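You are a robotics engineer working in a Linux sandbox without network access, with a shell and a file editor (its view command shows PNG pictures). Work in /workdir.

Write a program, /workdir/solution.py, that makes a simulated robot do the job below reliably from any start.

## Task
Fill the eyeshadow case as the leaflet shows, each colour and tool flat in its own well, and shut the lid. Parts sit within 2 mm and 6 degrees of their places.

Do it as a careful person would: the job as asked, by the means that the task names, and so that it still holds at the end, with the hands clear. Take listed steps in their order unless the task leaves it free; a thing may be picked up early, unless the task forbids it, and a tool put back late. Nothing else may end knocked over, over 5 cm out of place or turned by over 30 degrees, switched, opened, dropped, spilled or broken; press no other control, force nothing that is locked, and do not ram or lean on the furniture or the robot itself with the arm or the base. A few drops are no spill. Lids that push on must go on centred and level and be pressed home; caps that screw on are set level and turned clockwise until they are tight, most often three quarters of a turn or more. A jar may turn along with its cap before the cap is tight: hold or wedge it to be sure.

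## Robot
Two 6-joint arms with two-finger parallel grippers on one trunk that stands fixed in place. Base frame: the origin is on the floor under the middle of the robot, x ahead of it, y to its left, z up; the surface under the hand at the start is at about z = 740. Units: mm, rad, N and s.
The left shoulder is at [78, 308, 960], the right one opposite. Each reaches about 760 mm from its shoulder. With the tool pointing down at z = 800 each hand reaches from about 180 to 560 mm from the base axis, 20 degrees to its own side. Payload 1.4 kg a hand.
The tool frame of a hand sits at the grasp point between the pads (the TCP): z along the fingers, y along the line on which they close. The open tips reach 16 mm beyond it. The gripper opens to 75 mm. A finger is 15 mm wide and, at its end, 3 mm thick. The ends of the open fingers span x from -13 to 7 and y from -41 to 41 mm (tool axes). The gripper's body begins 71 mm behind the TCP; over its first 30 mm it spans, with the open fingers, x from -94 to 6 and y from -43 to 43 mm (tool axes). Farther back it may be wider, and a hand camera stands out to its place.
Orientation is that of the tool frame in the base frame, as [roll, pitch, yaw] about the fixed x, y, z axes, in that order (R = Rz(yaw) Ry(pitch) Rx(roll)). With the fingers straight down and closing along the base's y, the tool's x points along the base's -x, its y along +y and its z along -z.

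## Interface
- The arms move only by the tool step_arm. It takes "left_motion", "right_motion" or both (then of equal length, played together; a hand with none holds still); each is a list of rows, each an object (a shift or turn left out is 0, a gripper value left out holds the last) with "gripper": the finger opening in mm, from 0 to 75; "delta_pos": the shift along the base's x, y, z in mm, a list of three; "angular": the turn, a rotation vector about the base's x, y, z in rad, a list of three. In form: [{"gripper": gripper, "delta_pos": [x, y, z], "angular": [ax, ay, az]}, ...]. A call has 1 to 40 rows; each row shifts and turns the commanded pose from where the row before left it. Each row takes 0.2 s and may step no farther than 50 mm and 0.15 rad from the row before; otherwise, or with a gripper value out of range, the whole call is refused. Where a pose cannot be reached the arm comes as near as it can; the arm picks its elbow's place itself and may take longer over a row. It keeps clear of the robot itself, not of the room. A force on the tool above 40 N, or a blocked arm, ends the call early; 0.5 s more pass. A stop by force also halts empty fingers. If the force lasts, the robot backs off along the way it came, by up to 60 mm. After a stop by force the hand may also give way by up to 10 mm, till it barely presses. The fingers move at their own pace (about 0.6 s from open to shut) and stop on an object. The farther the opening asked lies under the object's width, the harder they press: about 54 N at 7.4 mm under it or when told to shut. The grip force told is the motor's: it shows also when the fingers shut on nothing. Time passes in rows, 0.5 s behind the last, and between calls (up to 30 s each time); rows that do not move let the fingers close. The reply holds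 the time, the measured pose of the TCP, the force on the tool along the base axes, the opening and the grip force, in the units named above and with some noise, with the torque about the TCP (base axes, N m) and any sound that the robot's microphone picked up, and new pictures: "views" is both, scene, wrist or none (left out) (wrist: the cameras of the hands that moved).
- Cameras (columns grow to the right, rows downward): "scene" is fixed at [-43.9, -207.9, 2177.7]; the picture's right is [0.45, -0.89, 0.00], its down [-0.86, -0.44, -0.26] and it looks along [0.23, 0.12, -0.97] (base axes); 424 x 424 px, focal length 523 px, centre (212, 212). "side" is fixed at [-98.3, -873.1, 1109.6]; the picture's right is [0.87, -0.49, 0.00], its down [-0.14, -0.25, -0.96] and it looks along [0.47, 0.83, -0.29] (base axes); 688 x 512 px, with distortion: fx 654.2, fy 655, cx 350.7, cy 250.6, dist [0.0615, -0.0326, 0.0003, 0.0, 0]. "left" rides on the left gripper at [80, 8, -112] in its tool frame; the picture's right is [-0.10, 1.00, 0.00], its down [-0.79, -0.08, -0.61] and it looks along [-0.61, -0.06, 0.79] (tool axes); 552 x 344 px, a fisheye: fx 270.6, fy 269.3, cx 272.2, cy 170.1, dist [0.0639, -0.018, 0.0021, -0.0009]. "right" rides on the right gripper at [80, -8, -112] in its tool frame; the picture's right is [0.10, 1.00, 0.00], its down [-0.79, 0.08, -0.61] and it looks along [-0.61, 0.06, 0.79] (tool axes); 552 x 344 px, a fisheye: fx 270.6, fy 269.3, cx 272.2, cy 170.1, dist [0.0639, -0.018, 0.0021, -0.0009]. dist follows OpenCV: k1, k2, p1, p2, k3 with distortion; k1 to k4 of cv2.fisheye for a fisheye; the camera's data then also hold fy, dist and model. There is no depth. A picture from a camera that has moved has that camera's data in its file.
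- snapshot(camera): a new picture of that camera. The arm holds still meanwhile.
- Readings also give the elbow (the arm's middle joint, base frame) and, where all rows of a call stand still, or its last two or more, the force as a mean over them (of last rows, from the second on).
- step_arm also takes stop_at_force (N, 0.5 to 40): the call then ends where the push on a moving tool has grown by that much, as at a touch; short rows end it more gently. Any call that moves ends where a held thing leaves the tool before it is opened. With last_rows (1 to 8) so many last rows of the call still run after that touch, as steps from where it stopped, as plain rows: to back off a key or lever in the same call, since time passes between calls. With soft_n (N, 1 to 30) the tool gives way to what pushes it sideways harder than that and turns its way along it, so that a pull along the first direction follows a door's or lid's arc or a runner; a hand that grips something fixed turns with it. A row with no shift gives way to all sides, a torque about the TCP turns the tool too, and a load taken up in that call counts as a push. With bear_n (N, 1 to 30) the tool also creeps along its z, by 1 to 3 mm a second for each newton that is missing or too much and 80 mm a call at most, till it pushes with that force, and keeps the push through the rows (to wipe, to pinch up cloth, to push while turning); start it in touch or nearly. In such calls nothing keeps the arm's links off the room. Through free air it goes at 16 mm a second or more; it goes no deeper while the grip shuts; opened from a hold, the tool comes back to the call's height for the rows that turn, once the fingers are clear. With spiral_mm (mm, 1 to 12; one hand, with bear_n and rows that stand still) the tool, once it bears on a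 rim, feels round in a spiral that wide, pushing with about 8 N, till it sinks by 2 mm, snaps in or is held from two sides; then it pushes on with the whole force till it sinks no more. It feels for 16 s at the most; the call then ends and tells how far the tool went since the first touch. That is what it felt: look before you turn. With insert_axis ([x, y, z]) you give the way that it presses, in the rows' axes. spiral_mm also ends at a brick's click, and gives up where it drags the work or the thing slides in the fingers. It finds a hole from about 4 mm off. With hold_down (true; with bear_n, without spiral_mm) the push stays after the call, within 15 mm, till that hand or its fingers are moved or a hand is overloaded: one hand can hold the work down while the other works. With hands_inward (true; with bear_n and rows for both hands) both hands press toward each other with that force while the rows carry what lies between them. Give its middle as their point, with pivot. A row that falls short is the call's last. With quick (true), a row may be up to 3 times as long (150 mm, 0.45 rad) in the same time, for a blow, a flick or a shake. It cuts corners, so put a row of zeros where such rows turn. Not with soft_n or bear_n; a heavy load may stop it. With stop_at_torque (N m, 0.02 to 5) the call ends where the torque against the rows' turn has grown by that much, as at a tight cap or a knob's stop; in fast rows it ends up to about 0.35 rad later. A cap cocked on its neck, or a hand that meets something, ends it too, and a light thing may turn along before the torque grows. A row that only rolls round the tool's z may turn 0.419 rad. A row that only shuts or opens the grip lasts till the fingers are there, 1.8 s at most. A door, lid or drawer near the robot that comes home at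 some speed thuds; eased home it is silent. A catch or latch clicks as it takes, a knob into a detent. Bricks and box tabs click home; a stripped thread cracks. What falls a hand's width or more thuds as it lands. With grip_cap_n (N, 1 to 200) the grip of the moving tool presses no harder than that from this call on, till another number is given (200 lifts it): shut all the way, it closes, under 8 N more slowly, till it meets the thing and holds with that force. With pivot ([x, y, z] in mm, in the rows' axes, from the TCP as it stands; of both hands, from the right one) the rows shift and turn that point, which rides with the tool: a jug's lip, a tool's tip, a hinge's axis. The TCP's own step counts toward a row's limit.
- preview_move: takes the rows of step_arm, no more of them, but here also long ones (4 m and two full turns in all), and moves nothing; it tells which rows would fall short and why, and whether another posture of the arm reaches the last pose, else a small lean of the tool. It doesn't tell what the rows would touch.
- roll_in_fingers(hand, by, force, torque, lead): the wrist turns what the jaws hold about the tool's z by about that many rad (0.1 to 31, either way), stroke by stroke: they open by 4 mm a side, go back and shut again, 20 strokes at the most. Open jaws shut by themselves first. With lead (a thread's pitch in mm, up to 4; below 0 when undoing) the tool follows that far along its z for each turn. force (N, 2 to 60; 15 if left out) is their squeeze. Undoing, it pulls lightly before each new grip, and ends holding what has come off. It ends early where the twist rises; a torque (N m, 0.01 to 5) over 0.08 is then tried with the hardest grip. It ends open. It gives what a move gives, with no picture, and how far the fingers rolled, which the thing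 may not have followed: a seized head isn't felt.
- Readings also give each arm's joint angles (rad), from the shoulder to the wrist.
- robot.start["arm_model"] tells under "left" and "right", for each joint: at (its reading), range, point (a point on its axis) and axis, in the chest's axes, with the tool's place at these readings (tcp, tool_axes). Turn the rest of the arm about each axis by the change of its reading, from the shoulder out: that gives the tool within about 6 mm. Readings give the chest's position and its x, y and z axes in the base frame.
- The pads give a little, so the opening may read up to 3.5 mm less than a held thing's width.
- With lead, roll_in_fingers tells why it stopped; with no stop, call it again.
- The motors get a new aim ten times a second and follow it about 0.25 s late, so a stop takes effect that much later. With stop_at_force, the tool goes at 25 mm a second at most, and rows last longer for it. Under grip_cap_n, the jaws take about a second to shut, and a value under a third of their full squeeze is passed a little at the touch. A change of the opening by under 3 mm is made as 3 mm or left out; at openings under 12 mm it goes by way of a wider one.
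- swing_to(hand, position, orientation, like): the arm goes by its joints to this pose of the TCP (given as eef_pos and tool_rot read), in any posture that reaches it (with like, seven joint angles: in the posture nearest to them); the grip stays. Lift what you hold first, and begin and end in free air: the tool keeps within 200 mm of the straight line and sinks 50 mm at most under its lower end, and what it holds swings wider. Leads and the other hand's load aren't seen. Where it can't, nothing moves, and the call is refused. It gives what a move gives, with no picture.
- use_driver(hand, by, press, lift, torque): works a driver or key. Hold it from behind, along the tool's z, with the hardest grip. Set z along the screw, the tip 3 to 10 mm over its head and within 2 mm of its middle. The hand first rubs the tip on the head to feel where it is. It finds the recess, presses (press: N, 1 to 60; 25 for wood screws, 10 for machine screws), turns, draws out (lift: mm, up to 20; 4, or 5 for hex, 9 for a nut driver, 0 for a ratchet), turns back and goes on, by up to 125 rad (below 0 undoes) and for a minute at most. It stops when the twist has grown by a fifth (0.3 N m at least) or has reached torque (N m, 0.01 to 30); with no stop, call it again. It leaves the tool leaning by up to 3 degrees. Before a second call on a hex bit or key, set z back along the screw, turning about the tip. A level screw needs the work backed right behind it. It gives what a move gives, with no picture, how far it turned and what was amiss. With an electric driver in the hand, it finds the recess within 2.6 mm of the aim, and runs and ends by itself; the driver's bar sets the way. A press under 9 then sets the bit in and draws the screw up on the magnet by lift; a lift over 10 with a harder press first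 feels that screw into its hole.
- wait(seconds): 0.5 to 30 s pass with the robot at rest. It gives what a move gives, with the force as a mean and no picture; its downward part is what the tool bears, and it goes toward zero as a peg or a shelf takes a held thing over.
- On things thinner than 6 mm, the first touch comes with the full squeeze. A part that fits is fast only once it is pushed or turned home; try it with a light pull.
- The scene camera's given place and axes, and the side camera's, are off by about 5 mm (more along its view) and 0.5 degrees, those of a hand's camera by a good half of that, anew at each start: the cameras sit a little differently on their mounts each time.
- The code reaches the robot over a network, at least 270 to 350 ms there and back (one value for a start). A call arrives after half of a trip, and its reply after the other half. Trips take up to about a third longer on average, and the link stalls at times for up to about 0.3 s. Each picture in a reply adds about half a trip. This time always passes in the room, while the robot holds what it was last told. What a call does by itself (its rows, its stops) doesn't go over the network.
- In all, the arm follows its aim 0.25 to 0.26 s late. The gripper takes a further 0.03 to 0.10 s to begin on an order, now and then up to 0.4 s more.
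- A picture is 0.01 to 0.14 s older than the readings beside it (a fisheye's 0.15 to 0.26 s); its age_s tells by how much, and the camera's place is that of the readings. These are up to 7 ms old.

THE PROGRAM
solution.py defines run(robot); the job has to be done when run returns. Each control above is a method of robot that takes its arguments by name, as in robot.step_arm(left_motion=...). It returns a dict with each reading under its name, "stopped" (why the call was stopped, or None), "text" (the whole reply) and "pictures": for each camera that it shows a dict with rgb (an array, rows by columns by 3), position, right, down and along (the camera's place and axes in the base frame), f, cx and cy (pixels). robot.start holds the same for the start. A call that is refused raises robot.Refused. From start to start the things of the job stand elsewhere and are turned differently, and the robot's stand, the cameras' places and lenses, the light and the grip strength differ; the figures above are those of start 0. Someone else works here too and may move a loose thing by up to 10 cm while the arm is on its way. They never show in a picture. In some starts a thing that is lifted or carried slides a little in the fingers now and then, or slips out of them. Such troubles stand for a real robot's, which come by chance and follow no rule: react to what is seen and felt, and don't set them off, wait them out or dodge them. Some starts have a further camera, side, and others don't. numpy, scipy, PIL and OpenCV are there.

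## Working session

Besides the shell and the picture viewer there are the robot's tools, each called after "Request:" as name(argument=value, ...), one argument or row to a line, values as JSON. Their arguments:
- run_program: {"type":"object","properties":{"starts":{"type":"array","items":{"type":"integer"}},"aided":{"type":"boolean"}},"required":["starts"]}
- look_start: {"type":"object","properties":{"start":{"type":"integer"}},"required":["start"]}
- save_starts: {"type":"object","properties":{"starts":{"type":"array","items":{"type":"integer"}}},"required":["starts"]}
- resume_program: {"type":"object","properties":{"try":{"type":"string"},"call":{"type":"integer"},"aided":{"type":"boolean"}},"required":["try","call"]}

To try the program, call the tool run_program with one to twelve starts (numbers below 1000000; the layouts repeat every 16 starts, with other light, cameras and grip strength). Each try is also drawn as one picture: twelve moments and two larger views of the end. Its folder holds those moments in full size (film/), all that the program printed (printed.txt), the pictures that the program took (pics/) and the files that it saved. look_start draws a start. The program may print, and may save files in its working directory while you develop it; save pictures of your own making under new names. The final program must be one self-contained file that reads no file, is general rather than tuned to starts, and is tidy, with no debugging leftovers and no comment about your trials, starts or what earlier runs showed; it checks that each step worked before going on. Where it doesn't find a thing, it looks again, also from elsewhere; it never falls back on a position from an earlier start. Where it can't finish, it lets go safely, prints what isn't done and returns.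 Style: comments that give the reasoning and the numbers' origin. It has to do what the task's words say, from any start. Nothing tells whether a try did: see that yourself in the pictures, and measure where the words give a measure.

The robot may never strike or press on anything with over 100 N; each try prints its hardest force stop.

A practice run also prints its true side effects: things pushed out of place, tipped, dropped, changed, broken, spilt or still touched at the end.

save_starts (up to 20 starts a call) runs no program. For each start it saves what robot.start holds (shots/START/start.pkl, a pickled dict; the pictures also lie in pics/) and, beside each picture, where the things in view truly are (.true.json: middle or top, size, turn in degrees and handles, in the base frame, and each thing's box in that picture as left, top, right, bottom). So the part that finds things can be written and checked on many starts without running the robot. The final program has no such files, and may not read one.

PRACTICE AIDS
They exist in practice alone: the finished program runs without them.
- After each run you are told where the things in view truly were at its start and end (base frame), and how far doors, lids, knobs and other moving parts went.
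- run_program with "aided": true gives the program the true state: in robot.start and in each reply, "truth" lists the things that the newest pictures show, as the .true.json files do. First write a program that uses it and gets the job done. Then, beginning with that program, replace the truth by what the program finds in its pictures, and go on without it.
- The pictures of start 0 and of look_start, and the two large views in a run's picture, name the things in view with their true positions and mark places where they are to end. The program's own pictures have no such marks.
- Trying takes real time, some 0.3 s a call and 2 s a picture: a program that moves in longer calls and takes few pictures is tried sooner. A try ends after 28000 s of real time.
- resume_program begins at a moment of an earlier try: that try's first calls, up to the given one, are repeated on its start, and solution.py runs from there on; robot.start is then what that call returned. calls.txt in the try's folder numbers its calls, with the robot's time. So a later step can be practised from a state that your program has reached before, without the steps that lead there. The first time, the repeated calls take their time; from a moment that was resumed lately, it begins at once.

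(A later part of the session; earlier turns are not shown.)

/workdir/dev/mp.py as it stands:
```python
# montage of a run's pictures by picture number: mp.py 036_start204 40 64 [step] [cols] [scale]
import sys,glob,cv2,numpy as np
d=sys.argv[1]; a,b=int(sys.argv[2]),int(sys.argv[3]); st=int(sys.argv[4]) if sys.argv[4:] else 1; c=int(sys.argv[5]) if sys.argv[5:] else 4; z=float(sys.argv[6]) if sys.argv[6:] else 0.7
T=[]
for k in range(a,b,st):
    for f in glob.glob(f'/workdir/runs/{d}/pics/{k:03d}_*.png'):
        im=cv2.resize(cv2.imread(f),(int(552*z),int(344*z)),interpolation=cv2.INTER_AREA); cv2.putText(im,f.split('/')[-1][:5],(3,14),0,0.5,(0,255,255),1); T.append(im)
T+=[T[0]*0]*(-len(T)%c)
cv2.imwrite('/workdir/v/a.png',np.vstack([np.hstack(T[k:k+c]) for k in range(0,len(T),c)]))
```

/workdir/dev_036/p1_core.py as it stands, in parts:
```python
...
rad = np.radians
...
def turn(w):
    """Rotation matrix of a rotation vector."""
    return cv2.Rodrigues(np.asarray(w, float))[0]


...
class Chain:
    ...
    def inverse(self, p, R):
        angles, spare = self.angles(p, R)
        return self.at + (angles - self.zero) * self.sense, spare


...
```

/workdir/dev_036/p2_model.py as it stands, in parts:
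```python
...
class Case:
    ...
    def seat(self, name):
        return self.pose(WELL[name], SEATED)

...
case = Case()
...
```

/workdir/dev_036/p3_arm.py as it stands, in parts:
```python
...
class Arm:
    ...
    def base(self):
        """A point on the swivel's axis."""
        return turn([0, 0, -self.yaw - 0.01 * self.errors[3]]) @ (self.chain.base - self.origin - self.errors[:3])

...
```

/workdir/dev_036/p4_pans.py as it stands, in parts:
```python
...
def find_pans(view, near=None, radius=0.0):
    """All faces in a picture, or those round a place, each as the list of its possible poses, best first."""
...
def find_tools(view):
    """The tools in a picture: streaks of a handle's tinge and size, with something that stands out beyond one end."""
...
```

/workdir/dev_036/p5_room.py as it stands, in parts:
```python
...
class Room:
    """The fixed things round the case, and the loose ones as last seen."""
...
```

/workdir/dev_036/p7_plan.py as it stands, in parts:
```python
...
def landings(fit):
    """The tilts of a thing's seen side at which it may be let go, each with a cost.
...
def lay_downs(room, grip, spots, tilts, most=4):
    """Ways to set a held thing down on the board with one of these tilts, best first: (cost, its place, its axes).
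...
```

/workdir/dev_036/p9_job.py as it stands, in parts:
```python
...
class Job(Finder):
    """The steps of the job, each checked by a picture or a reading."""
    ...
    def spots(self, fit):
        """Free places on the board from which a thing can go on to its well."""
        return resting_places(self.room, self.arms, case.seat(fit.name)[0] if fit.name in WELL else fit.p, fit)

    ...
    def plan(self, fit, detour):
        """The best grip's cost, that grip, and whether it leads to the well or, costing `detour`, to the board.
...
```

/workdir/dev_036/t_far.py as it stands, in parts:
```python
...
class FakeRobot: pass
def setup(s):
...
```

View /workdir/v/a.png

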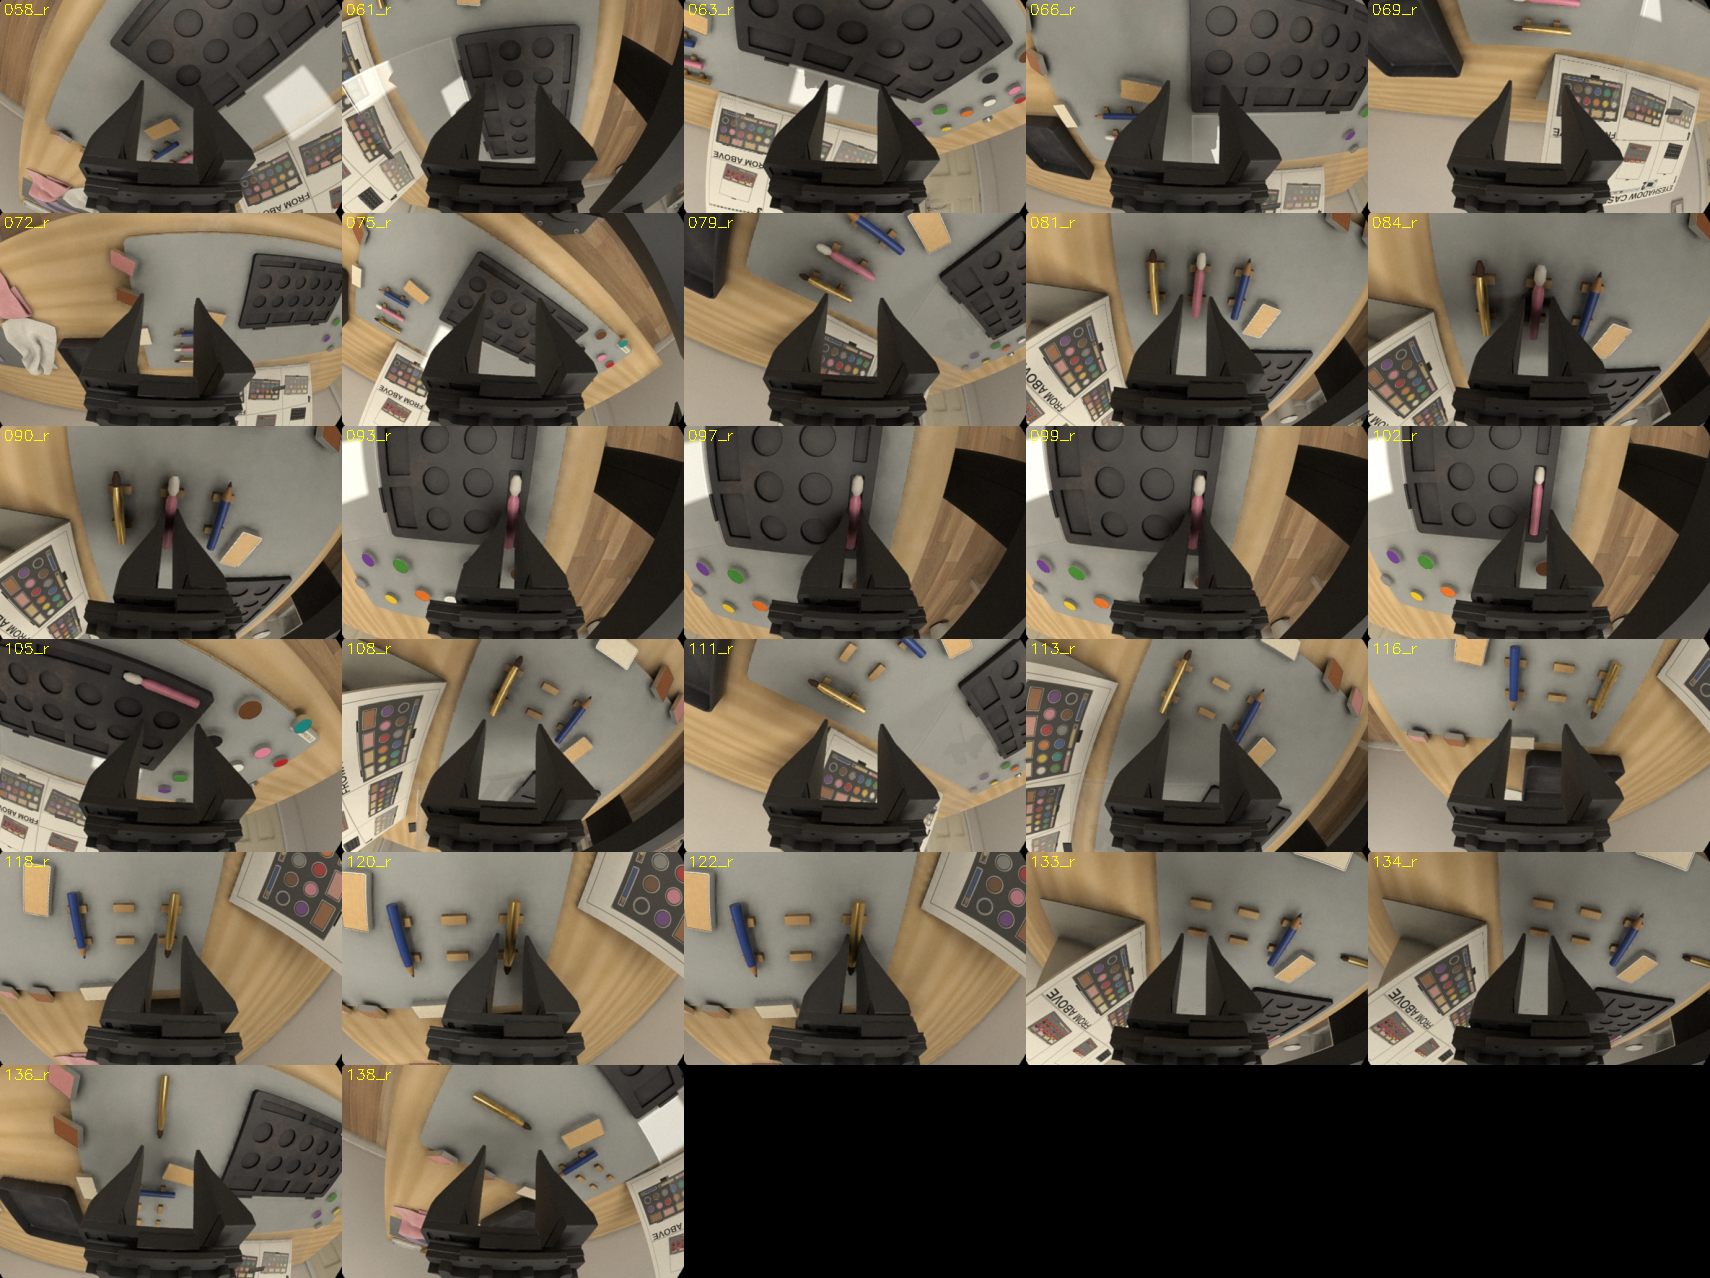

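```bash
cd /workdir; cat dev/p4_pans.py
```

```text
# ---------------------------------------------------------------- finding pans

# Brightness, and two colour differences that count double: the metal round the powder has every brightness.
OPPONENT = np.array([[1, 1, 1], [3, -3, 0], [1.7, 1.7, -3.4]], np.float32).T / 3


def board_colour(view):
    """The grey board's colour in this picture, against which all others are taken; None if it is not in sight."""
    x, y = np.meshgrid(np.arange(-100, 215, 12.0), np.arange(-330, 335, 12.0))
    X = np.stack([x.ravel(), y.ravel(), np.full(x.size, BOARD_Z)], 1)
    X = X[(np.abs(case.local(X)[:, 1]) > CASE[1] + 12) | (case.local(X)[:, 0] < -CASE[0] - 8)]
    uv = view.pixel(X)
    seen = view.shows(uv, 8) & (unit(X - view.p)[:, 2] < -0.4)
    return np.median(view.sample(view.rgb, uv[seen]), axis=0) if seen.sum() > 20 else None


def patches(view):
    """Outlines of evenly coloured, convex patches that could be a pan's face."""
    smooth = cv2.GaussianBlur(np.sqrt(view.rgb + 8), (0, 0), 1.0) @ OPPONENT
    slope = np.sqrt((cv2.Sobel(smooth, -1, 1, 0) ** 2 + cv2.Sobel(smooth, -1, 0, 1) ** 2).sum(2))
    found = []
    for level in np.percentile(slope, 35) * np.array([9, 5.5, 3.6, 2.6, 2.0]):
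        even = ((slope < level) & (view.hidden == 0)).astype(np.uint8)
        even = cv2.morphologyEx(even, cv2.MORPH_OPEN, np.ones((3, 3)))
        _, labels, stats, middles = cv2.connectedComponentsWithStats(even, connectivity=4)
        spots = view.on_level(middles, BOARD_Z)
        mm = np.linalg.norm(spots - view.p, axis=1) / view.f[0]
        area = stats[:, 4] * mm ** 2
        for k in np.nonzero((stats[:, 4] > 25) & (area > 60) & (area < 2000) & (mm < 2))[0]:
            x, y, w, h, count = stats[k]
            hull = cv2.convexHull(np.argwhere(labels[y:y + h, x:x + w] == k)[:, ::-1].astype(np.int32))[:, 0] + [x, y]
            if count > 0.85 * cv2.contourArea(hull) and all(np.linalg.norm(middles[k] - m) > 2.5 for m, _ in found):
                found.append((middles[k], hull.astype(float)))
    return [hull for _, hull in found]


def widened(uv, pixels):
    ring = pixels * np.array([heading(a)[:2] for a in np.arange(12) * np.pi / 6])
    return cv2.convexHull((uv[:, None] + ring).reshape(-1, 2).astype(np.float32))[:, 0]


def poses_of(view, uv, shape):
    """The poses in which a face of this shape has the outline's middle and second moments."""
    rays = view.ray(uv)
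    axis = unit(rays.mean(0))
    right = unit(np.cross(view.R[:, 1], axis))
    frame = np.c_[right, np.cross(axis, right), axis]
    flat = 1000 * rays @ frame[:, :2] / (rays @ axis)[:, None]
    m = cv2.moments(flat.astype(np.float32))
    middle = np.array([m["m10"], m["m01"]]) / m["m00"]
    sizes, axes = np.linalg.eigh(np.array([[m["mu20"], m["mu11"]], [m["mu11"], m["mu02"]]]) / m["m00"])
    root = axes * np.sqrt(np.maximum(sizes, 1e-3)) @ axes.T
    # Stretched to equal moments a rectangle is a square, whose sides show its turn.
    angle = rad(cv2.minAreaRect(((flat - middle) @ np.linalg.inv(root)).astype(np.float32))[2])
    for spin in (0.0,) if shape.round else (angle, angle + np.pi / 2):
        A = root @ turn([0, 0, spin])[:2, :2] / shape.moments
        _, s, vt = np.linalg.svd(A)
        for sign in (-1, 1):
            long, short = (frame @ np.vstack([A / s[0], sign * np.sqrt(1 - (s[1] / s[0]) ** 2) * vt[1]])).T
            yield view.p + frame @ np.r_[middle, 1000] / s[0], np.c_[long, -short, np.cross(short, long)]


class Sight:
    """Where a face's outline runs in one picture: going outward, the first clear step away from its colour.

    Blur moves that step inward by some 0.2 mm, more or less so with colour and lens: `grow` is this likely error.
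    """
    grow = -0.2
    sway = 1.2  # pixels by which the whole picture may be off against a later one

    def __init__(self, view, shape, p, R, reach):
        self.view, self.edge = view, shape.edge
        inner = view.pixel(p + np.concatenate([shape.edge[::2, 0] * 0.3, shape.edge[:, 0] * 0.62]) @ R.T)
        inner = view.sample(view.rgb, inner[view.shows(inner, 1)])
        uv, n = across(view, placed(self.edge, p, R))
        seen = view.shows(uv - n * reach, 2) & view.shows(uv + n * 2, 2)
        self.index, self.uv, self.n = np.zeros(0, int), uv[:0], n[:0]
        self.shown, self.colour, self.rim = seen.mean(), np.ones(3), 0.0
        if len(inner) < 12 or seen.sum() < 8:
            return
        self.colour = np.median(inner, axis=0)
        s, rgb = profiles(view, view.rgb, uv[seen], n[seen], reach)
        change = ndi.gaussian_filter1d((rgb - self.colour) @ OPPONENT, 2.0, axis=1)
        offset, good = self.steps(s, change)
        self.index = np.nonzero(seen)[0][good]
        self.uv, self.n = (uv[seen] + n[seen] * offset[:, None])[good], n[seen][good]
        if good.any():
            self.rim = np.median(np.where(np.abs(s - offset[:, None]) < 1.2, change[..., 0], -np.inf).max(1)[good])

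    def steps(self, s, change):
        slope = 4 * np.gradient(np.linalg.norm(change, axis=2), axis=1)
        least = np.maximum(0.4 * slope.max(1, keepdims=True), 2.5)
        top = (slope >= least) & (slope >= np.roll(slope, -1, 1)) & (slope >= np.roll(slope, 1, 1))
        first = top[:, 2:].argmax(1) + 2
        offset, height = peaks(s, np.where(np.arange(len(s)) <= first[:, None] + 1, slope, 0))
        return offset, height >= least[:, 0]

    def misfit(self, p, R, grow, shift=0.0):
        edge = self.edge[self.index]
        return ((self.view.pixel(p + (edge[:, 0] + grow * edge[:, 2]) @ R.T) + shift - self.uv) * self.n).sum(1)


class RimSight(Sight):
    """Against the dark case, the outer edge of the bright rim is the plainer one: the steepest fall in brightness."""
    grow = 0.6

    def steps(self, s, change):
        offset, fall = peaks(s, -4 * np.gradient(change[..., 0], axis=1))
        return offset, fall > 4


class ToolSight(Sight):
    """Where a handle's outline runs in one picture: the steepest fall of its tinge."""
    grow = 0.0

    def __init__(self, view, shape, p, R, reach):
        self.view, self.edge = view, shape.outline((view.p - p) @ R)
        uv, n = across(view, placed(self.edge, p, R))
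        seen = view.shows(uv - n * 2, 2) & view.shows(uv + n * 2, 2)
        s, tinge = profiles(view, shape.tinge(view), uv, n, reach)
        offset, fall = peaks(s, -4 * ndi.gaussian_filter1d(tinge, 2.5, axis=1, order=1))
        good = seen & (fall > 0.05)
        self.index, self.shown = np.nonzero(good)[0], seen.mean()
        self.uv, self.n = (uv + n * offset[:, None])[good], n[good]


class Fit:
    """The pose of a face that best explains some sights, held near (p, R) within `spread` (mm and 0.01 rad).

    Each outline may be too large or small by `give` mm.
    """

    def __init__(self, shape, sights, p, R, spread, floor=None, give=0.3, steady=False):
        count = len(sights)

        def pose(x):
            return p + x[:3], R @ turn(0.01 * x[3:6])

        def misfit(x):
            at, axes = pose(x)
            shifts = np.r_[x[6 + count:], 0, 0].reshape(-1, 2)
            out = [s.misfit(at, axes, s.grow + grow, shift) for s, grow, shift in zip(sights, x[6:], shifts)]
            if floor is not None:
                out.append(np.full(25, 0.2 * (shape.hull(at, axes)[:, 2].min() - floor)))
            return np.concatenate(out)

        spread = np.r_[spread, np.full(count, give), np.repeat([0.4 if steady else s.sway for s in sights[:-1]], 2)]
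        if shape.tool:
            spread[3] = 0.01  # a turn about its own axis does not show
        x = solve(misfit, np.zeros(len(spread)), spread, 0.7, 0.5, rounds=3)
        self.shape, self.sights, (self.p, self.R), self.grow = shape, sights, pose(x), sights[-1].grow + x[5 + count]
        r = misfit(x)
        found = sum(len(s.index) for s in sights)
        shown = sum(s.shown * len(s.edge) for s in sights)
        self.support = (np.abs(r[:found]) < (1.2 if shape.tool else 0.7)).sum() / max(shown, 1)
        self.cost = 0.5 * np.log1p((r / 0.5) ** 2).sum() + 0.8 * (shown - found) + ((x / spread) ** 2).sum()
        self.tilt = np.arccos(np.clip(self.R[2, 2], -1, 1))


FREE = np.array([30, 30, 30, 50, 50, 50])
FLAT = np.array([30, 30, 1.0, 1.0, 1.0, 50])


def levelled(R):
    return turn([0, 0, np.arctan2(R[1, 0], R[0, 0])])


def rest(shape, sights, p, R):
    """The likeliest way in which a pan near this pose rests: flat on a surface, or leaning with its foot on one."""
    eye, fits = sights[-1].view.p, []
    for floor in (TABLE_Z, BOARD_Z, 0.0, WELL_Z, WELL_Z + HEIGHT) + (REST_Z,) * shape.tool:
        for axes, spread in ((levelled(R), FLAT), (R, FREE)):
            flat = spread is FLAT
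            rise = -shape.hull(np.zeros(3), axes)[:, 2].min()
            scale = (floor + rise - eye[2]) / (p[2] - eye[2])
            at = eye + (p - eye) * scale
            hull = shape.hull(at, axes)
            foot = at if flat else hull[hull[:, 2].argmin()]
            surface = 0.0 if floor > BOARD_Z else floor
            borne = outside(at, *RESTS) < 0 if floor == REST_Z else ground(foot, -4) <= surface <= ground(foot, 4)
            if borne and floor in (0.0, WELL_Z) and (flat or floor == WELL_Z):
                borne = case.sinks(hull if flat else foot) == (floor == WELL_Z)
            if abs(scale - 1) > 0.17 or not borne or (flat and R[2, 2] < 0.9):
                continue
            fit = Fit(shape, sights, at, axes, spread, None if flat else floor)
            hull = shape.hull(fit.p, fit.R)
            # Nothing reaches into the board, though what lies against its edge may seem to by the arm's error.
            fit.cost += max(0, (np.minimum(ground(hull, -9 if flat else -2), BOARD_Z) - hull[:, 2]).max() - 1.5) ** 2
            # It seldom lies on top of others, or on the board among the rests.
            fit.cost += 6 * (floor > 0) + 4 * (shape.tool and floor == BOARD_Z and outside(at, *RESTS) < 0)
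            # A pan can only lean where there is an edge to lean on.
            if not flat:
                propped = floor > BOARD_Z or (ground(hull, 3).max() > floor and fit.tilt > 0.2)
                fit.cost += 3 if propped or fit.tilt > 1.35 else 9
            fit.floor, fit.flat = floor, flat
            fits.append(fit)
    return min(fits, key=lambda f: f.cost, default=None)


def unlike(colour, other, dim=0.0):
    """How much two colours differ. Shade changes the hue little, the brightness much, the more so by `dim`."""
    colour, other = np.maximum(colour, 0.01), np.maximum(other, 0.01)
    shade = np.log(colour.sum() / other.sum())
    hue = np.log((colour / np.exp(shade) + 0.2) / (other + 0.2))
    return np.hypot(np.linalg.norm(hue) / 0.05, (shade + 0.2 * dim) / (0.16 + 0.08 * dim))


def misfits(shape, colour, dim=0.0):
    """How badly each name fits a colour."""
    names = {**{n: c for n, c in COLOUR.items() if SHAPE[n] is shape}, **OTHERS}
    return {name: unlike(colour, known, dim) for name, known in names.items()}


def surroundings(fit):
    """The colour just beyond a face, on the sides where the pan's own wall does not show."""
    view, edge = fit.sights[-1].view, placed(fit.shape.edge, fit.p, fit.R)
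    uv = view.pixel(edge[:, 0] + 3.5 * edge[:, 2])
    uv = uv[view.shows(uv, 2) & ((unit(view.p - edge[:, 0]) * edge[:, 2]).sum(1) < 0.12)]
    return np.median(view.sample(view.rgb, uv), axis=0) / view.board if len(uv) > 4 else np.ones(3)


def named(fit):
    """Give a fit its name, and a doubt that is 1 to 3 for a good sight from near."""
    sight = fit.sights[-1]
    fit.doubt = 8 * (1 - fit.support) + np.linalg.norm(fit.p - sight.view.p) / 200
    if fit.shape.tool:
        fit.name = next(name for name in TOOLS if TOOLS[name] is fit.shape)
        return fit
    colour, beyond, on_case = sight.colour / sight.view.board, surroundings(fit), case.distance(fit.p) < 0
    contrast = unlike(colour, beyond)
    # Where the board round it lies in the hand's shadow, so does the pan.
    if ground(fit.p, -20) == ground(fit.p, 25) == BOARD_Z:
        colour = colour / np.clip(beyond.mean() / 0.95, 0.7, 1)
    fit.misfits = misfits(fit.shape, colour, max(fit.tilt, 1.0 * on_case))
    fit.name, misfit = min(fit.misfits.items(), key=lambda item: item[1])
    # Only its bright rim tells the black pan from a well, whose floor looks like the case however that shines.
    if fit.name in ("black", "well") or on_case and contrast < 2:
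        rimmed = sight.rim > 0.08 * sight.view.board.mean() and fit.grow < sight.grow + 0.9
        fit.name = "black" if rimmed and fit.name in ("black", "well") else "well"
    # A patch in the colour of what is round it is more often wood grain or a label than a pan.
    fit.doubt += misfit + 2.5 * max(0, 1 - contrast)
    return fit


def may_be(fit, name):
    """Whether a face could have this colour. In shadow or aslant, white, grey and bare metal look much alike."""
    if named(fit).name in (name, "well") or name == "black":
        return fit.name == name
    if fit.tilt > 0.4 and {fit.name, name} < {*NEUTRAL, "metal"}:
        return True
    return fit.misfits[name] < min(fit.misfits.values()) + 1.8


def follow(view, shape, p, R, reaches=(3.5, 2.5), spread=FREE, give=0.4, floor=None, dark=False, support=0.7):
    """The thing near a guessed pose, by whichever kind of outline is the cleaner; None if it is not there."""
    fits = []
    dark = dark or case.distance(view.on_level(view.pixel(p), 0.0)) < 10
    for kind in (ToolSight,) if shape.tool else (Sight, RimSight) if dark else (Sight,):
        at, axes = p, R
        for reach in reaches:
            fit = Fit(shape, [kind(view, shape, at, axes, reach)], p, R, spread, floor, give)
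            at, axes = fit.p, fit.R
            if fit.support < 0.4:
                break
        fits += [fit] * int(fit.support > support)
    return min(fits, key=lambda fit: fit.cost, default=None)


def distinct(fits):
    """Of some poses of one thing, best first, those that truly differ."""
    fits = sorted(fits, key=lambda f: f.cost / len(f.shape.edge))
    return [f for k, f in enumerate(fits)
            if f.shape is fits[0].shape and all(f.R[:, 2] @ g.R[:, 2] < 0.99 for g in fits[:k])]


def find_pans(view, near=None, radius=0.0):
    """All faces in a picture, or those round a place, each as the list of its possible poses, best first."""
    found = []
    for uv in patches(view):
        spot = view.on_level(uv.mean(0), BOARD_Z)
        away = np.linalg.norm(spot - view.p)
        if near is not None and np.linalg.norm((spot - near)[:2]) > radius + 20 or view.p[2] < 0.3 * away:
            continue
        fits = []
        colour = np.median(view.sample(view.rgb, (uv + uv.mean(0)) / 2), axis=0) / view.board
        for shape in (ROUND, DEEP):
            if min(min(misfits(shape, colour, dim).values()) for dim in (0, 1.2)) > 6:
                continue
            # A patch ends two to four pixels inside its edge, the farther the stronger the contrast.
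            for p, R in (pose for pixels in (2.2, 3.7) for pose in poses_of(view, widened(uv, pixels), shape)):
                if any(f.shape is shape and f.support > 0.9 and f.R[:, 2] @ R[:, 2] > 0.96 for f in fits):
                    continue
                well_sized = abs(np.linalg.norm(p - view.p) / away - 1) < 0.3
                if well_sized and R[2, 2] > -0.3 and unit(view.p - p) @ R[:, 2] > 0.22:
                    fit = follow(view, shape, p, R, give=0.01)
                    fit = fit and fit.sights[0].shown > 0.6 and rest(shape, fit.sights, fit.p, fit.R)
                    if fit and fit.support > 0.7 and fit.R[2, 2] > -0.25 and unit(view.p - fit.p) @ fit.R[:, 2] > 0.22:
                        fits.append(named(fit))
        fits = distinct(f for f in fits if f.name != "well" and f.doubt < 8)
        found += [fits] * bool(fits)
    found.sort(key=lambda fits: fits[0].cost)
    return [f for k, f in enumerate(found) if all(np.linalg.norm(f[0].p - g[0].p) > 9 for g in found[:k])]


def find_tools(view):
    """The tools in a picture: streaks of a handle's tinge and size, with something that stands out beyond one end."""
    found = []
    for shape in TOOLS.values():
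        tinge = cv2.morphologyEx(shape.tinge(view), cv2.MORPH_CLOSE, np.ones((5, 5)))
        fits = []
        for level in (0.42, 0.58, 0.74):
            streaks = ((tinge > level) & (view.hidden == 0)).astype(np.uint8)
            _, labels, stats, _ = cv2.connectedComponentsWithStats(streaks)
            for k in np.nonzero((stats[:, 4] > 150) & (stats[:, 4] < 6000))[0]:
                X = view.on_level(np.argwhere(labels == k)[:, ::-1], 0.0)
                along = np.linalg.svd(X - X.mean(0), full_matrices=False)[2][0]
                low, high = np.percentile(X @ along, [1, 99])
                scale = np.ptp(shape.stations) / (high - low + 1)
                if not 0.8 < scale < 1.25 or not 1.2 < (X @ np.cross(UP, along)).std() < 4.5:
                    continue
                middle = X.mean(0) + along * ((low + high) / 2 - X.mean(0) @ along)
                middle = view.p + (middle - view.p) * min(scale, 1.15)
                ways = []
                for way in (along, -along):
                    p = middle - way * shape.stations[[0, -1]].mean()
                    sides = np.array([[0], [-7], [7]]) * np.cross(UP, way)
                    beyond = p + np.arange(26, 35, 2.0)[:, None, None] * way + sides
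                    shade = np.log(np.maximum(view.sample(view.rgb, view.pixel(beyond)), 0) / view.board + 0.2)
                    contrast = np.linalg.norm((shade[:, 1:] - shade[:, :1]) @ OPPONENT, axis=2)
                    ways.append((contrast.min(1).mean(), p, way))
                (butt, _, _), (tip, p, way) = sorted(ways, key=lambda w: w[0])
                fit = follow(view, shape, p + UP * HEIGHT / 2, np.c_[way, np.cross(UP, way), UP], (5, 3, 2.5),
                             FREE * [1, 1, 1, 1, 0.1, 1], 0.2)
                fit = fit and fit.sights[0].shown > 0.93 and rest(shape, fit.sights, fit.p, fit.R)
                if fit and fit.support > 0.7 and tip > 0.1:
                    fits.append(named(fit))
                    fit.doubt += 4 * butt / tip
        found += [[min(fits, key=lambda f: f.doubt)]] if fits else []
    return found
```

```bash
cd /workdir; cat dev/lib.py dev/t_far.py; cat runs/036_start204/pics/108_right.json; ls runs/036_start204 runs/036_start204/pics | head -20; ls dev
```

```text
import glob,os,pickle,sys,time
HERE=os.path.dirname(os.path.abspath(__file__))
SRC=''.join(open(f).read() for f in sorted(glob.glob(HERE+'/p[0-9]_*.py')))
SRC+=open(HERE+'/devtail.py').read()
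open('/tmp/sol.py','w').write(SRC)
exec(compile(SRC,'/tmp/sol.py','exec'))
from mont import mont
np.set_printoptions(suppress=True,precision=2,linewidth=220)
def gam(rgb,s=1,g=.65): return cv2.resize((255*(np.clip(rgb,0,255)/255)**g).astype('u1'),None,fx=s,fy=s,interpolation=cv2.INTER_CUBIC)
def dots(im,uv,s=1,c=(0,255,0),r=1):
    for q in np.reshape(uv,(-1,2)):
        if np.abs(q).max()<5000: cv2.circle(im,tuple(np.round((q+.5)*s-.5).astype(int).tolist()),r,c,-1)
    return im
def loadviews():
    O=pickle.load(open(HERE+'/views.pkl','rb')); out={}
    for k,(o,e,V) in O.items():
        out[k]=[]
        for d in V:
            v=View.__new__(View); v.__dict__.update(d); v.rgb=v.rgb.astype('f4'); v.grey=v.rgb.mean(2); out[k].append(v)
    return out
def ortho(V,z,x0,x1,y0,y1,res):
    X,Y=np.meshgrid(np.arange(x1,x0,-res),np.arange(y1,y0,-res),indexing='ij'); P=np.stack([X,Y,X*0+z],-1); im=np.zeros(P.shape,'f4'); best=np.full(X.shape,1e9)
    for v in V:
        uv=v.pixel(P); d=np.linalg.norm(P-v.p,axis=-1)**2/(v.p[2]-z); ok=v.shows(uv,8)&(d<best)&(np.linalg.norm(uv-v.c,axis=-1)<290); im[ok]=v.sample(v.rgb,uv)[ok]; best[ok]=d[ok]
    return im
def grid(im,x1,y1,res,step=50,c=(255,0,0)):
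    for x in range(int(x1//step*step),int(x1-im.shape[0]*res),-step):
        cv2.putText(im,str(x),(2,int((x1-x)/res)-2),0,.4,c)
        for y in range(int(y1//step*step),int(y1-im.shape[1]*res),-step): cv2.drawMarker(im,(int(round((y1-y)/res)),int(round((x1-x)/res))),c,0,7)
    for y in range(int(y1//step*step),int(y1-im.shape[1]*res),-step): cv2.putText(im,str(y),(int((y1-y)/res),12),0,.4,c)
    return im
def loadrun(d):
    """views of a run by call, with arms"""
    from PIL import Image
    d='/workdir/runs/'+d; r=pickle.load(open(d+'/rec.pkl','rb'))
    arms={h:Arm(h,r['start']) for h in HANDS}
    fs=sorted([f for f in os.listdir(d+'/pics') if f.endswith(('left.png','right.png')) and not f.startswith('000')],key=lambda f:int(f.split('_')[0]))
    if len(fs)!=len(r['views']):
        import json
        keep=[]; k=0
        for v in r['views']:
            while np.abs(np.array(json.load(open(d+'/pics/'+fs[k][:-3]+'json'))['position'])-v['meta']['position']).max()>1e-3: k+=1
            keep.append(fs[k]); k+=1
        fs=keep
    for a in arms.values(): a.origin,a.yaw=r['origin'],r['yaw']; a.learnt=r['learnt'].get(a.name,a.learnt); a.errors=a.learnt.copy()
    idx={v['call']:(v,f) for v,f in zip(r['views'],fs)}
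    def get(call,learnt=True):
        v,f=idx[call]; a=arms[v['hand']]; a.errors=a.learnt.copy() if learnt else v['errors'].copy()
        a.q=v['q']; a.width=v['width']; a.board=v['board']
        w=View(dict(v['meta'],rgb=np.array(Image.open(d+'/pics/'+f).convert('RGB')))); w.q,w.width,w.board,w.call=v['q'],v['width'],v['board'],call
        a.place(w); case.p,case.R=v.get('case',(np.zeros(3),np.eye(3))); return a,w
    return r,get,list(idx)
def well_dots():
    out=[]
    for n,w in WELL.items():
        if SHAPE[n].round: out+=[w*[1,1,0]+14.43*heading(a) for a in np.arange(24)*np.pi/12]
        else: out+=[w*[1,1,0]+[x,y,0] for x in (-14.85,14.85) for y in np.linspace(-25.5,25.5,9)]+[w*[1,1,0]+[x,y,0] for y in (-25.5,25.5) for x in np.linspace(-14.85,14.85,7)]
    return np.array(out)
from lib import *
sys.path.insert(0,'..')
from tr import truth
class FakeRobot: pass
def setup(s):
    S=pickle.load(open(f'../shots/{s}/start.pkl','rb')); r=FakeRobot(); r.start=S; j=Job(r)
    p,yaw,leaf,sc=find_station(S['pictures']['scene'])
    for a in j.arms: a.origin,a.yaw=p,yaw
    j.room=Room(leaf,[a.base() for a in j.arms]); T=truth(s); F={}
    for n,t in T.items():
        n=n.replace(' eyeshadow pan','').replace('deep ','').replace(' pan',''); c=turn([0,0,-yaw])@(np.array(t['centre'])-p); c[2]+=.5
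        if t['tilt']>3: continue
        f=Fit.__new__(Fit); f.shape=SHAPE[n]; f.R=turn([0,0,rad(t['yaw'])-yaw]); f.floor=BOARD_Z if c[2]>-10 else TABLE_Z; f.p=np.r_[c[:2],f.floor+9]; f.flat=True; f.name=n; f.tilt=0; F[n]=f
    return j,F
if __name__=='__main__':
  for s in range(16):
    j,F=setup(s)
    for n,f in F.items():
        a=min(j.arms,key=lambda a:np.linalg.norm((f.p-a.base())[:2])); r=np.linalg.norm((f.p-a.base())[:2])
        if r>615:
            c=min([g.cost for g in grips(j.room,a,f)],default=np.inf)
            print(s,n,f.p.round(),'r',round(r),'bearing',round(np.degrees(a.bearing(f.p))),'edge',round(float(outside(f.p,*BOARD))),'leaflet gap',round(float(j.room.fixed(f.p))),'grip',round(c,1))
{"position": [586.2, -356.6, 932.8], "right": [-0.9135, -0.4056, 0.0308], "down": [-0.2978, 0.7184, 0.6286], "along": [-0.277, 0.5651, -0.7771], "f": 270.6, "cx": 272.2, "cy": 170.1, "fy": 269.3, "dist": [0.0639, -0.018, 0.0021, -0.0009], "model": "fisheye", "age_s": 0.186}runs/036_start204:
calls.txt
film
film.png
pics
printed.txt
solution.py

runs/036_start204/pics:
000_left.json
000_left.png
000_right.json
000_right.png
000_scene.json
000_scene.png
000_side.json
000_side.png
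004_scene.json
004_scene.png
008_left.json
a.pkl
a2.pkl
an.py
an2.py
ba.pkl
body_d.pkl
build.py
cal.pkl
cam.py
caseba.py
devtail.py
e_body.py
e_cap.py
e_drift.py
e_far.py
e_full.py
e_hard.py
e_lid.py
e_lid2.py
e_mix.py
e_run.py
e_spiral.py
e_step.py
e_touch.py
ed.py
ex3.py
ex4.py
exh.py
exhead.py
fba.py
fing.py
kfit.py
kin.py
lib.py
mine.py
mine2.py
mine3.py
mine4.py
mkviews.py
mont.py
mp.py
p1_core.py
p2_model.py
p3_arm.py
p4_pans.py
p5_room.py
p6_move.py
p7_plan.py
p8_find.py
p9_job.py
prof.py
rows.pkl
sv.py
t_body.py
t_body2.py
t_body3.py
t_cal.py
t_cal2.py
t_casemove.py
t_col.py
t_far.py
t_far2.py
t_far3.py
t_graze.py
t_joint.py
t_k.py
t_leaf.py
t_lean.py
t_lid.py
t_pan.py
t_plan.py
t_ring.py
t_ring2.py
t_rows.py
t_search.py
t_sit.py
t_tmp.py
t_tmp2.py
t_tool.py
t_trim.py
t_v.py
t_wells.py
views.pkl
```

```bash
cd /workdir; python3 dev/mp.py 036_start204 138 262 1 6 0.55; ls runs/037_start204/pics | grep png | tr '\n' ' '
```

```text
000_left.png 000_right.png 000_scene.png 000_side.png 004_scene.png 008_left.png 010_left.png 013_left.png 015_left.png 018_left.png 021_left.png 025_left.png 028_left.png 030_left.png 034_left.png 037_left.png 040_left.png 045_right.png 048_right.png 050_right.png 053_right.png 055_right.png 058_right.png 061_right.png 064_right.png 067_right.png 070_right.png 072_right.png 075_right.png 079_right.png 081_right.png 084_right.png 087_right.png 091_right.png 094_right.png 097_right.png 100_right.png 102_right.png 106_right.png 108_right.png 111_right.png 114_right.png 118_right.png 121_right.png 125_right.png 127_right.png 129_right.png 132_right.png 134_right.png 137_right.png 141_right.png 144_right.png 146_right.png 150_right.png 153_right.png 155_right.png 157_right.png 158_right.png 161_right.png 164_right.png 168_right.png 171_right.png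 173_right.png 175_right.png 179_right.png 183_left.png 185_left.png 190_right.png 192_right.png 
```

View /workdir/v/a.png

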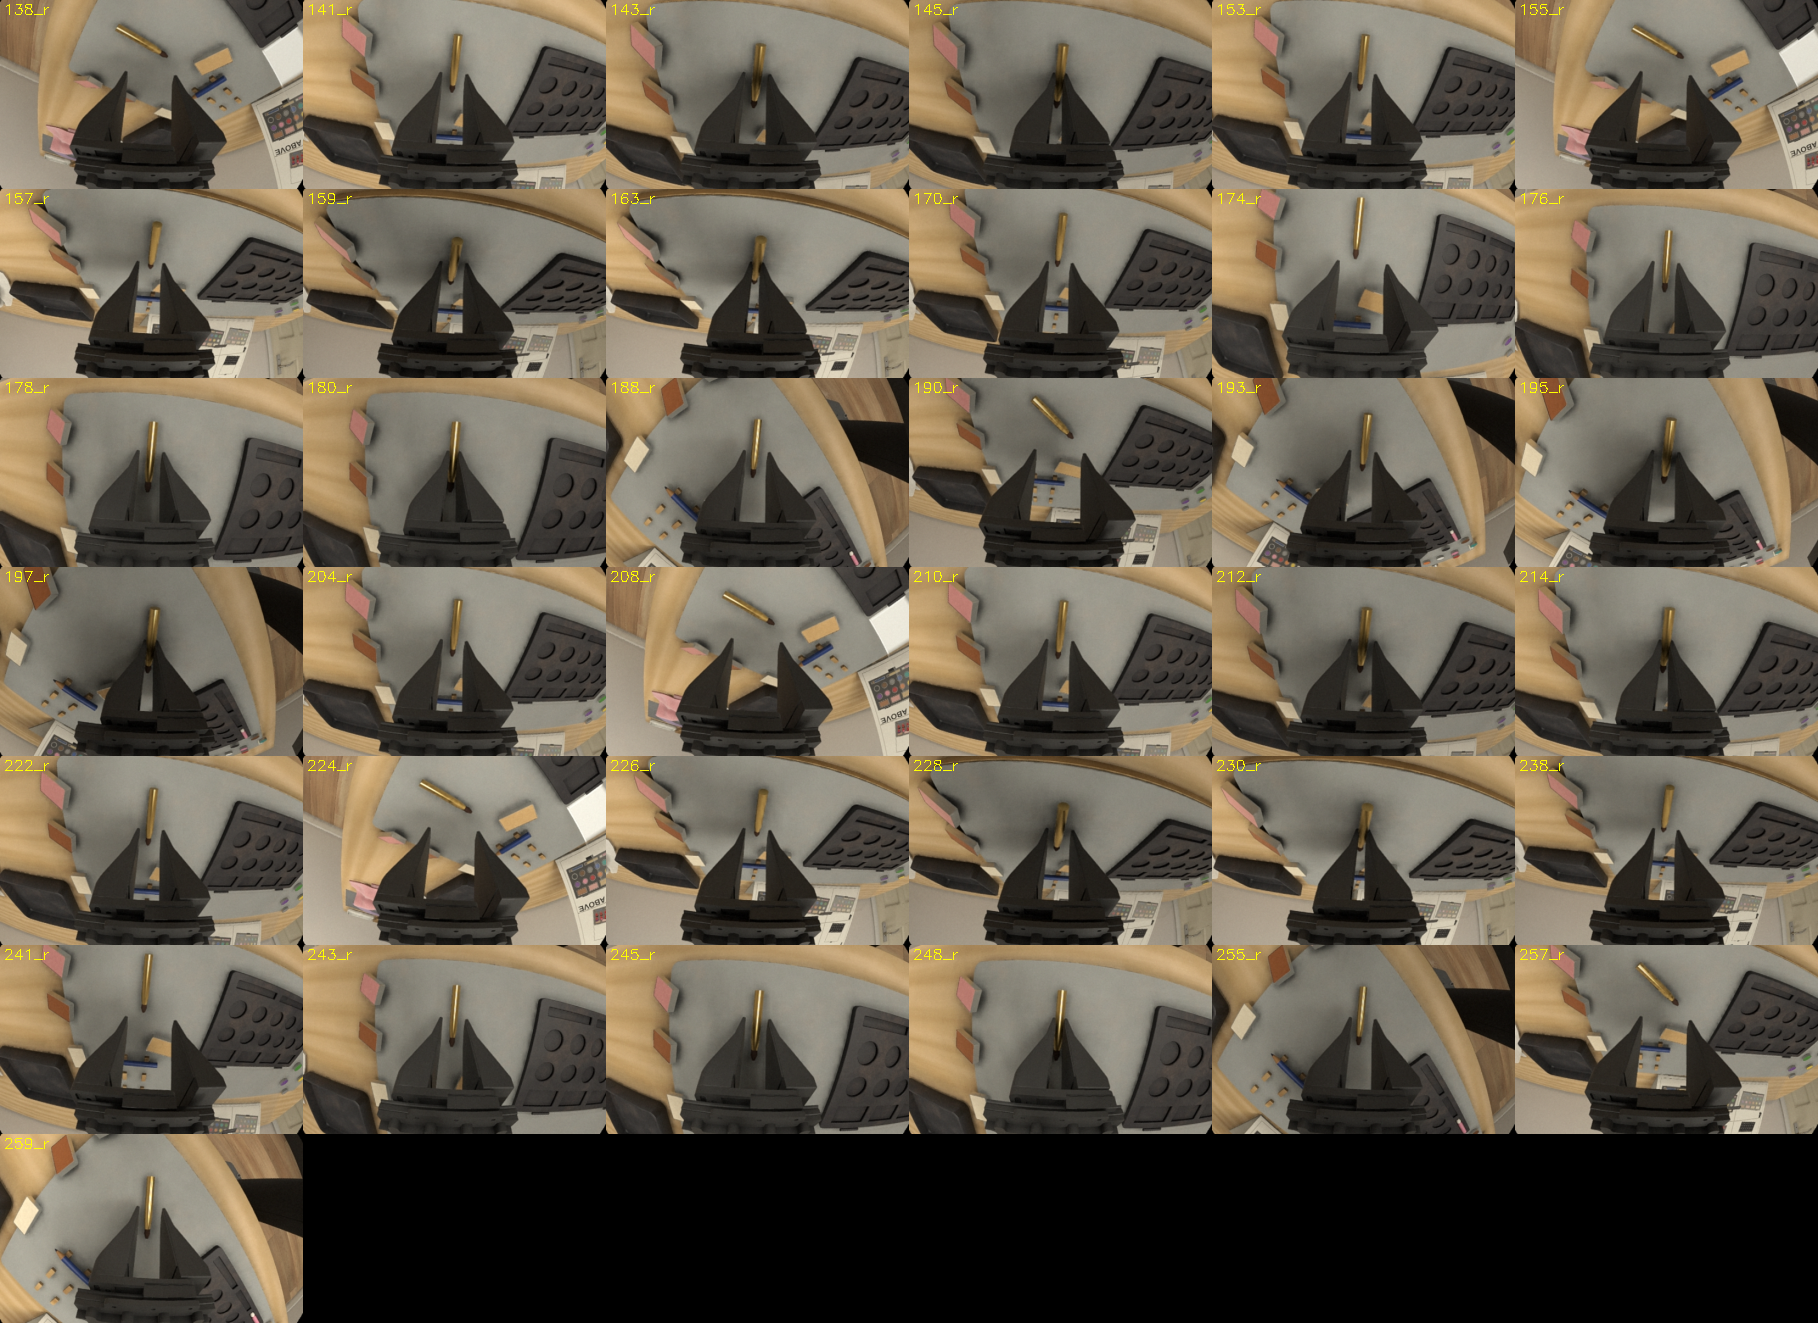

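```bash
cd /workdir/dev; cat > t_204.py <<'E'
from t_far import *
import json
from PIL import Image
j,F=setup(12)
r=pickle.load(open('../runs/037_start204/rec.pkl','rb'))
rb=FakeRobot(); rb.start=r['start']; j=Job(rb)
D=pickle.load(open('../runs/037_start204/noentry.pkl','rb'))
for a in j.arms: a.origin,a.yaw=r['origin'],r['yaw']; a.learnt=r['learnt'][a.name]; a.errors=a.learnt.copy()
j.room=Room(D['leaflet'],[a.base() for a in j.arms]); j.room.filled=['applicator']; j.busy=a=j.arms[1]; j.carried={'applicator'}
def view(n,width,run='036_start204'):
    m=json.load(open(f'../runs/{run}/pics/{n:03d}_right.json')); Rc=np.c_[m['right'],m['down'],m['along']]
    u,_,vt=np.linalg.svd(Rc); Rc=u@vt
    place,t=a.MOUNT['right']; R=Rc@turn(rad(t)).T; p=np.array(m['position'])-R@place
    a.q=a.chain.inverse(p,R)[0]; a.width=width; a.errors=a.learnt.copy()
    m['rgb']=np.array(Image.open(f'../runs/{run}/pics/{n:03d}_right.png').convert('RGB'))
    return a.view(m)
if __name__=='__main__':
  for n,w in ((69,45),(72,45),(75,45),(79,45),(108,45),(111,45),(113,45),(116,45),(118,25),(136,45),(138,45)):
    v=view(n,w)
    print(n,[(f[0].name,f[0].p.round().tolist(),f[0].R[:,0].round(2).tolist(),getattr(f[0],'floor',None),f[0].flat,round(float(f[0].doubt),1)) for f in find_tools(v)+find_pans(v,np.array([178,-235,0.]),130) if f[0].doubt<5.5])
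  f=find_tools(view(138,45)); f=[x[0] for x in f if x[0].name=='brush'][0]
  for det in (6,60):
    c,g,d=j.plan(f,det); print(c,g.arm.name,g.kind,d)
    print([(round(c,1),at.round(),ax[:,0].round(2)) for c,at,ax in lay_downs(j.room,g,j.spots(f),landings(f))[:3]])
  print(case.seat('brush'))
E
python3 t_204.py 2>&1 | cut -c1-600
```

```text
69 [('brush', [179.0, -237.0, 7.0], [-0.01, -1.0, -0.0], -2.3, True, 2.2)]
72 []
75 [('applicator', [121.0, -234.0, 12.0], [0.18, -0.97, -0.15], -2.3, False, 2.3), ('brush', [161.0, -232.0, 14.0], [0.28, -0.94, -0.2], -2.3, False, 2.8), ('pencil', [84.0, -236.0, 6.0], [0.01, -1.0, -0.0], -2.3, True, 1.9), ('pearl', [87.0, -332.0, 1.0], [1.0, 0.08, -0.0], -7.6, True, 2.3), ('champagne', [45.0, -194.0, 2.0], [0.25, 0.97, -0.0], -7.6, True, 2.5), ('white', [97.0, -118.0, 8.0], [-0.78, 0.61, 0.11], -7.6, False, 5.4)]
79 [('applicator', [133.0, -236.0, 7.0], [0.0, -1.0, -0.0], -2.3, True, 1.0), ('pencil', [88.0, -236.0, 7.0], [0.0, -1.0, -0.0], -2.3, True, 1.1), ('champagne', [50.0, -194.0, 1.0], [0.25, 0.97, -0.0], -7.6, True, 3.3), ('rose', [129.0, -231.0, 9.0], [-0.07, 0.99, 0.12], -7.6, False, 5.2)]
108 [('brush', [178.0, -236.0, 7.0], [-0.0, -1.0, -0.0], -2.3, True, 1.5), ('pearl', [91.0, -334.0, 2.0], [-1.0, -0.07, 0.0], -7.6, True, 2.8)]
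111 [('brush', [180.0, -235.0, 7.0], [0.02, -1.0, -0.0], -2.3, True, 2.1), ('metal', [160.0, -242.0, 18.0], [0.7, 0.2, -0.68], -7.6, False, 3.8)]
113 [('brush', [178.0, -234.0, 7.0], [0.0, -1.0, -0.0], -2.3, True, 1.5), ('champagne', [59.0, -206.0, 17.0], [0.16, 0.01, 0.99], -7.6, False, 2.8)]
116 [('brush', [178.0, -237.0, 6.0], [0.0, -1.0, -0.01], -2.3, True, 2.0), ('pencil', [86.0, -237.0, 7.0], [-0.01, -1.0, 0.0], -2.3, True, 1.1), ('pearl', [101.0, -325.0, 9.0], [0.05, -0.95, -0.31], -7.6, False, 2.1), ('champagne', [139.0, -349.0, -7.0], [1.0, 0.07, 0.06], -19.6, False, 4.8)]
118 [('brush', [178.0, -237.0, 7.0], [-0.0, -1.0, 0.0], -2.3, True, 1.8), ('pencil', [88.0, -237.0, 11.0], [-0.05, -0.99, -0.13], -2.3, False, 1.1), ('champagne', [50.0, -195.0, 2.0], [-0.25, -0.97, 0.0], -7.6, True, 3.3), ('pearl', [259.0, -177.0, -3.0], [-0.16, -0.99, 0.04], -19.6, False, 4.2)]
136 [('brush', [-40.0, -231.0, 1.0], [1.0, 0.03, -0.0], -7.6, True, 1.6), ('pearl', [90.0, -333.0, 1.0], [1.0, 0.07, -0.0], -7.6, True, 1.7), ('champagne', [47.0, -195.0, 2.0], [0.24, 0.97, -0.0], -7.6, True, 2.1)]
138 [('brush', [-40.0, -232.0, 1.0], [1.0, 0.01, -0.0], -7.6, True, 1.3), ('pencil', [86.0, -238.0, 6.0], [-0.0, -1.0, -0.0], -2.3, True, 1.5), ('champagne', [47.0, -196.0, 1.0], [-0.25, -0.97, 0.0], -7.6, True, 2.2), ('pearl', [84.0, -340.0, -2.0], [0.31, -0.91, -0.26], -19.6, False, 3.2)]
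6.005684109329971 right (1, 0) False
[(np.float64(0.0), array([ -40., -231.,    1.]), array([ 1.  ,  0.02, -0.  ]))]
60.00568410932997 right (1, 0) False
[(np.float64(0.0), array([ -40., -231.,    1.]), array([ 1.  ,  0.02, -0.  ]))]
(array([-66. ,   0. ,   5.2]), array([[ 0.,  1.,  0.],
       [-1.,  0.,  0.],
       [ 0.,  0.,  1.]]))
```

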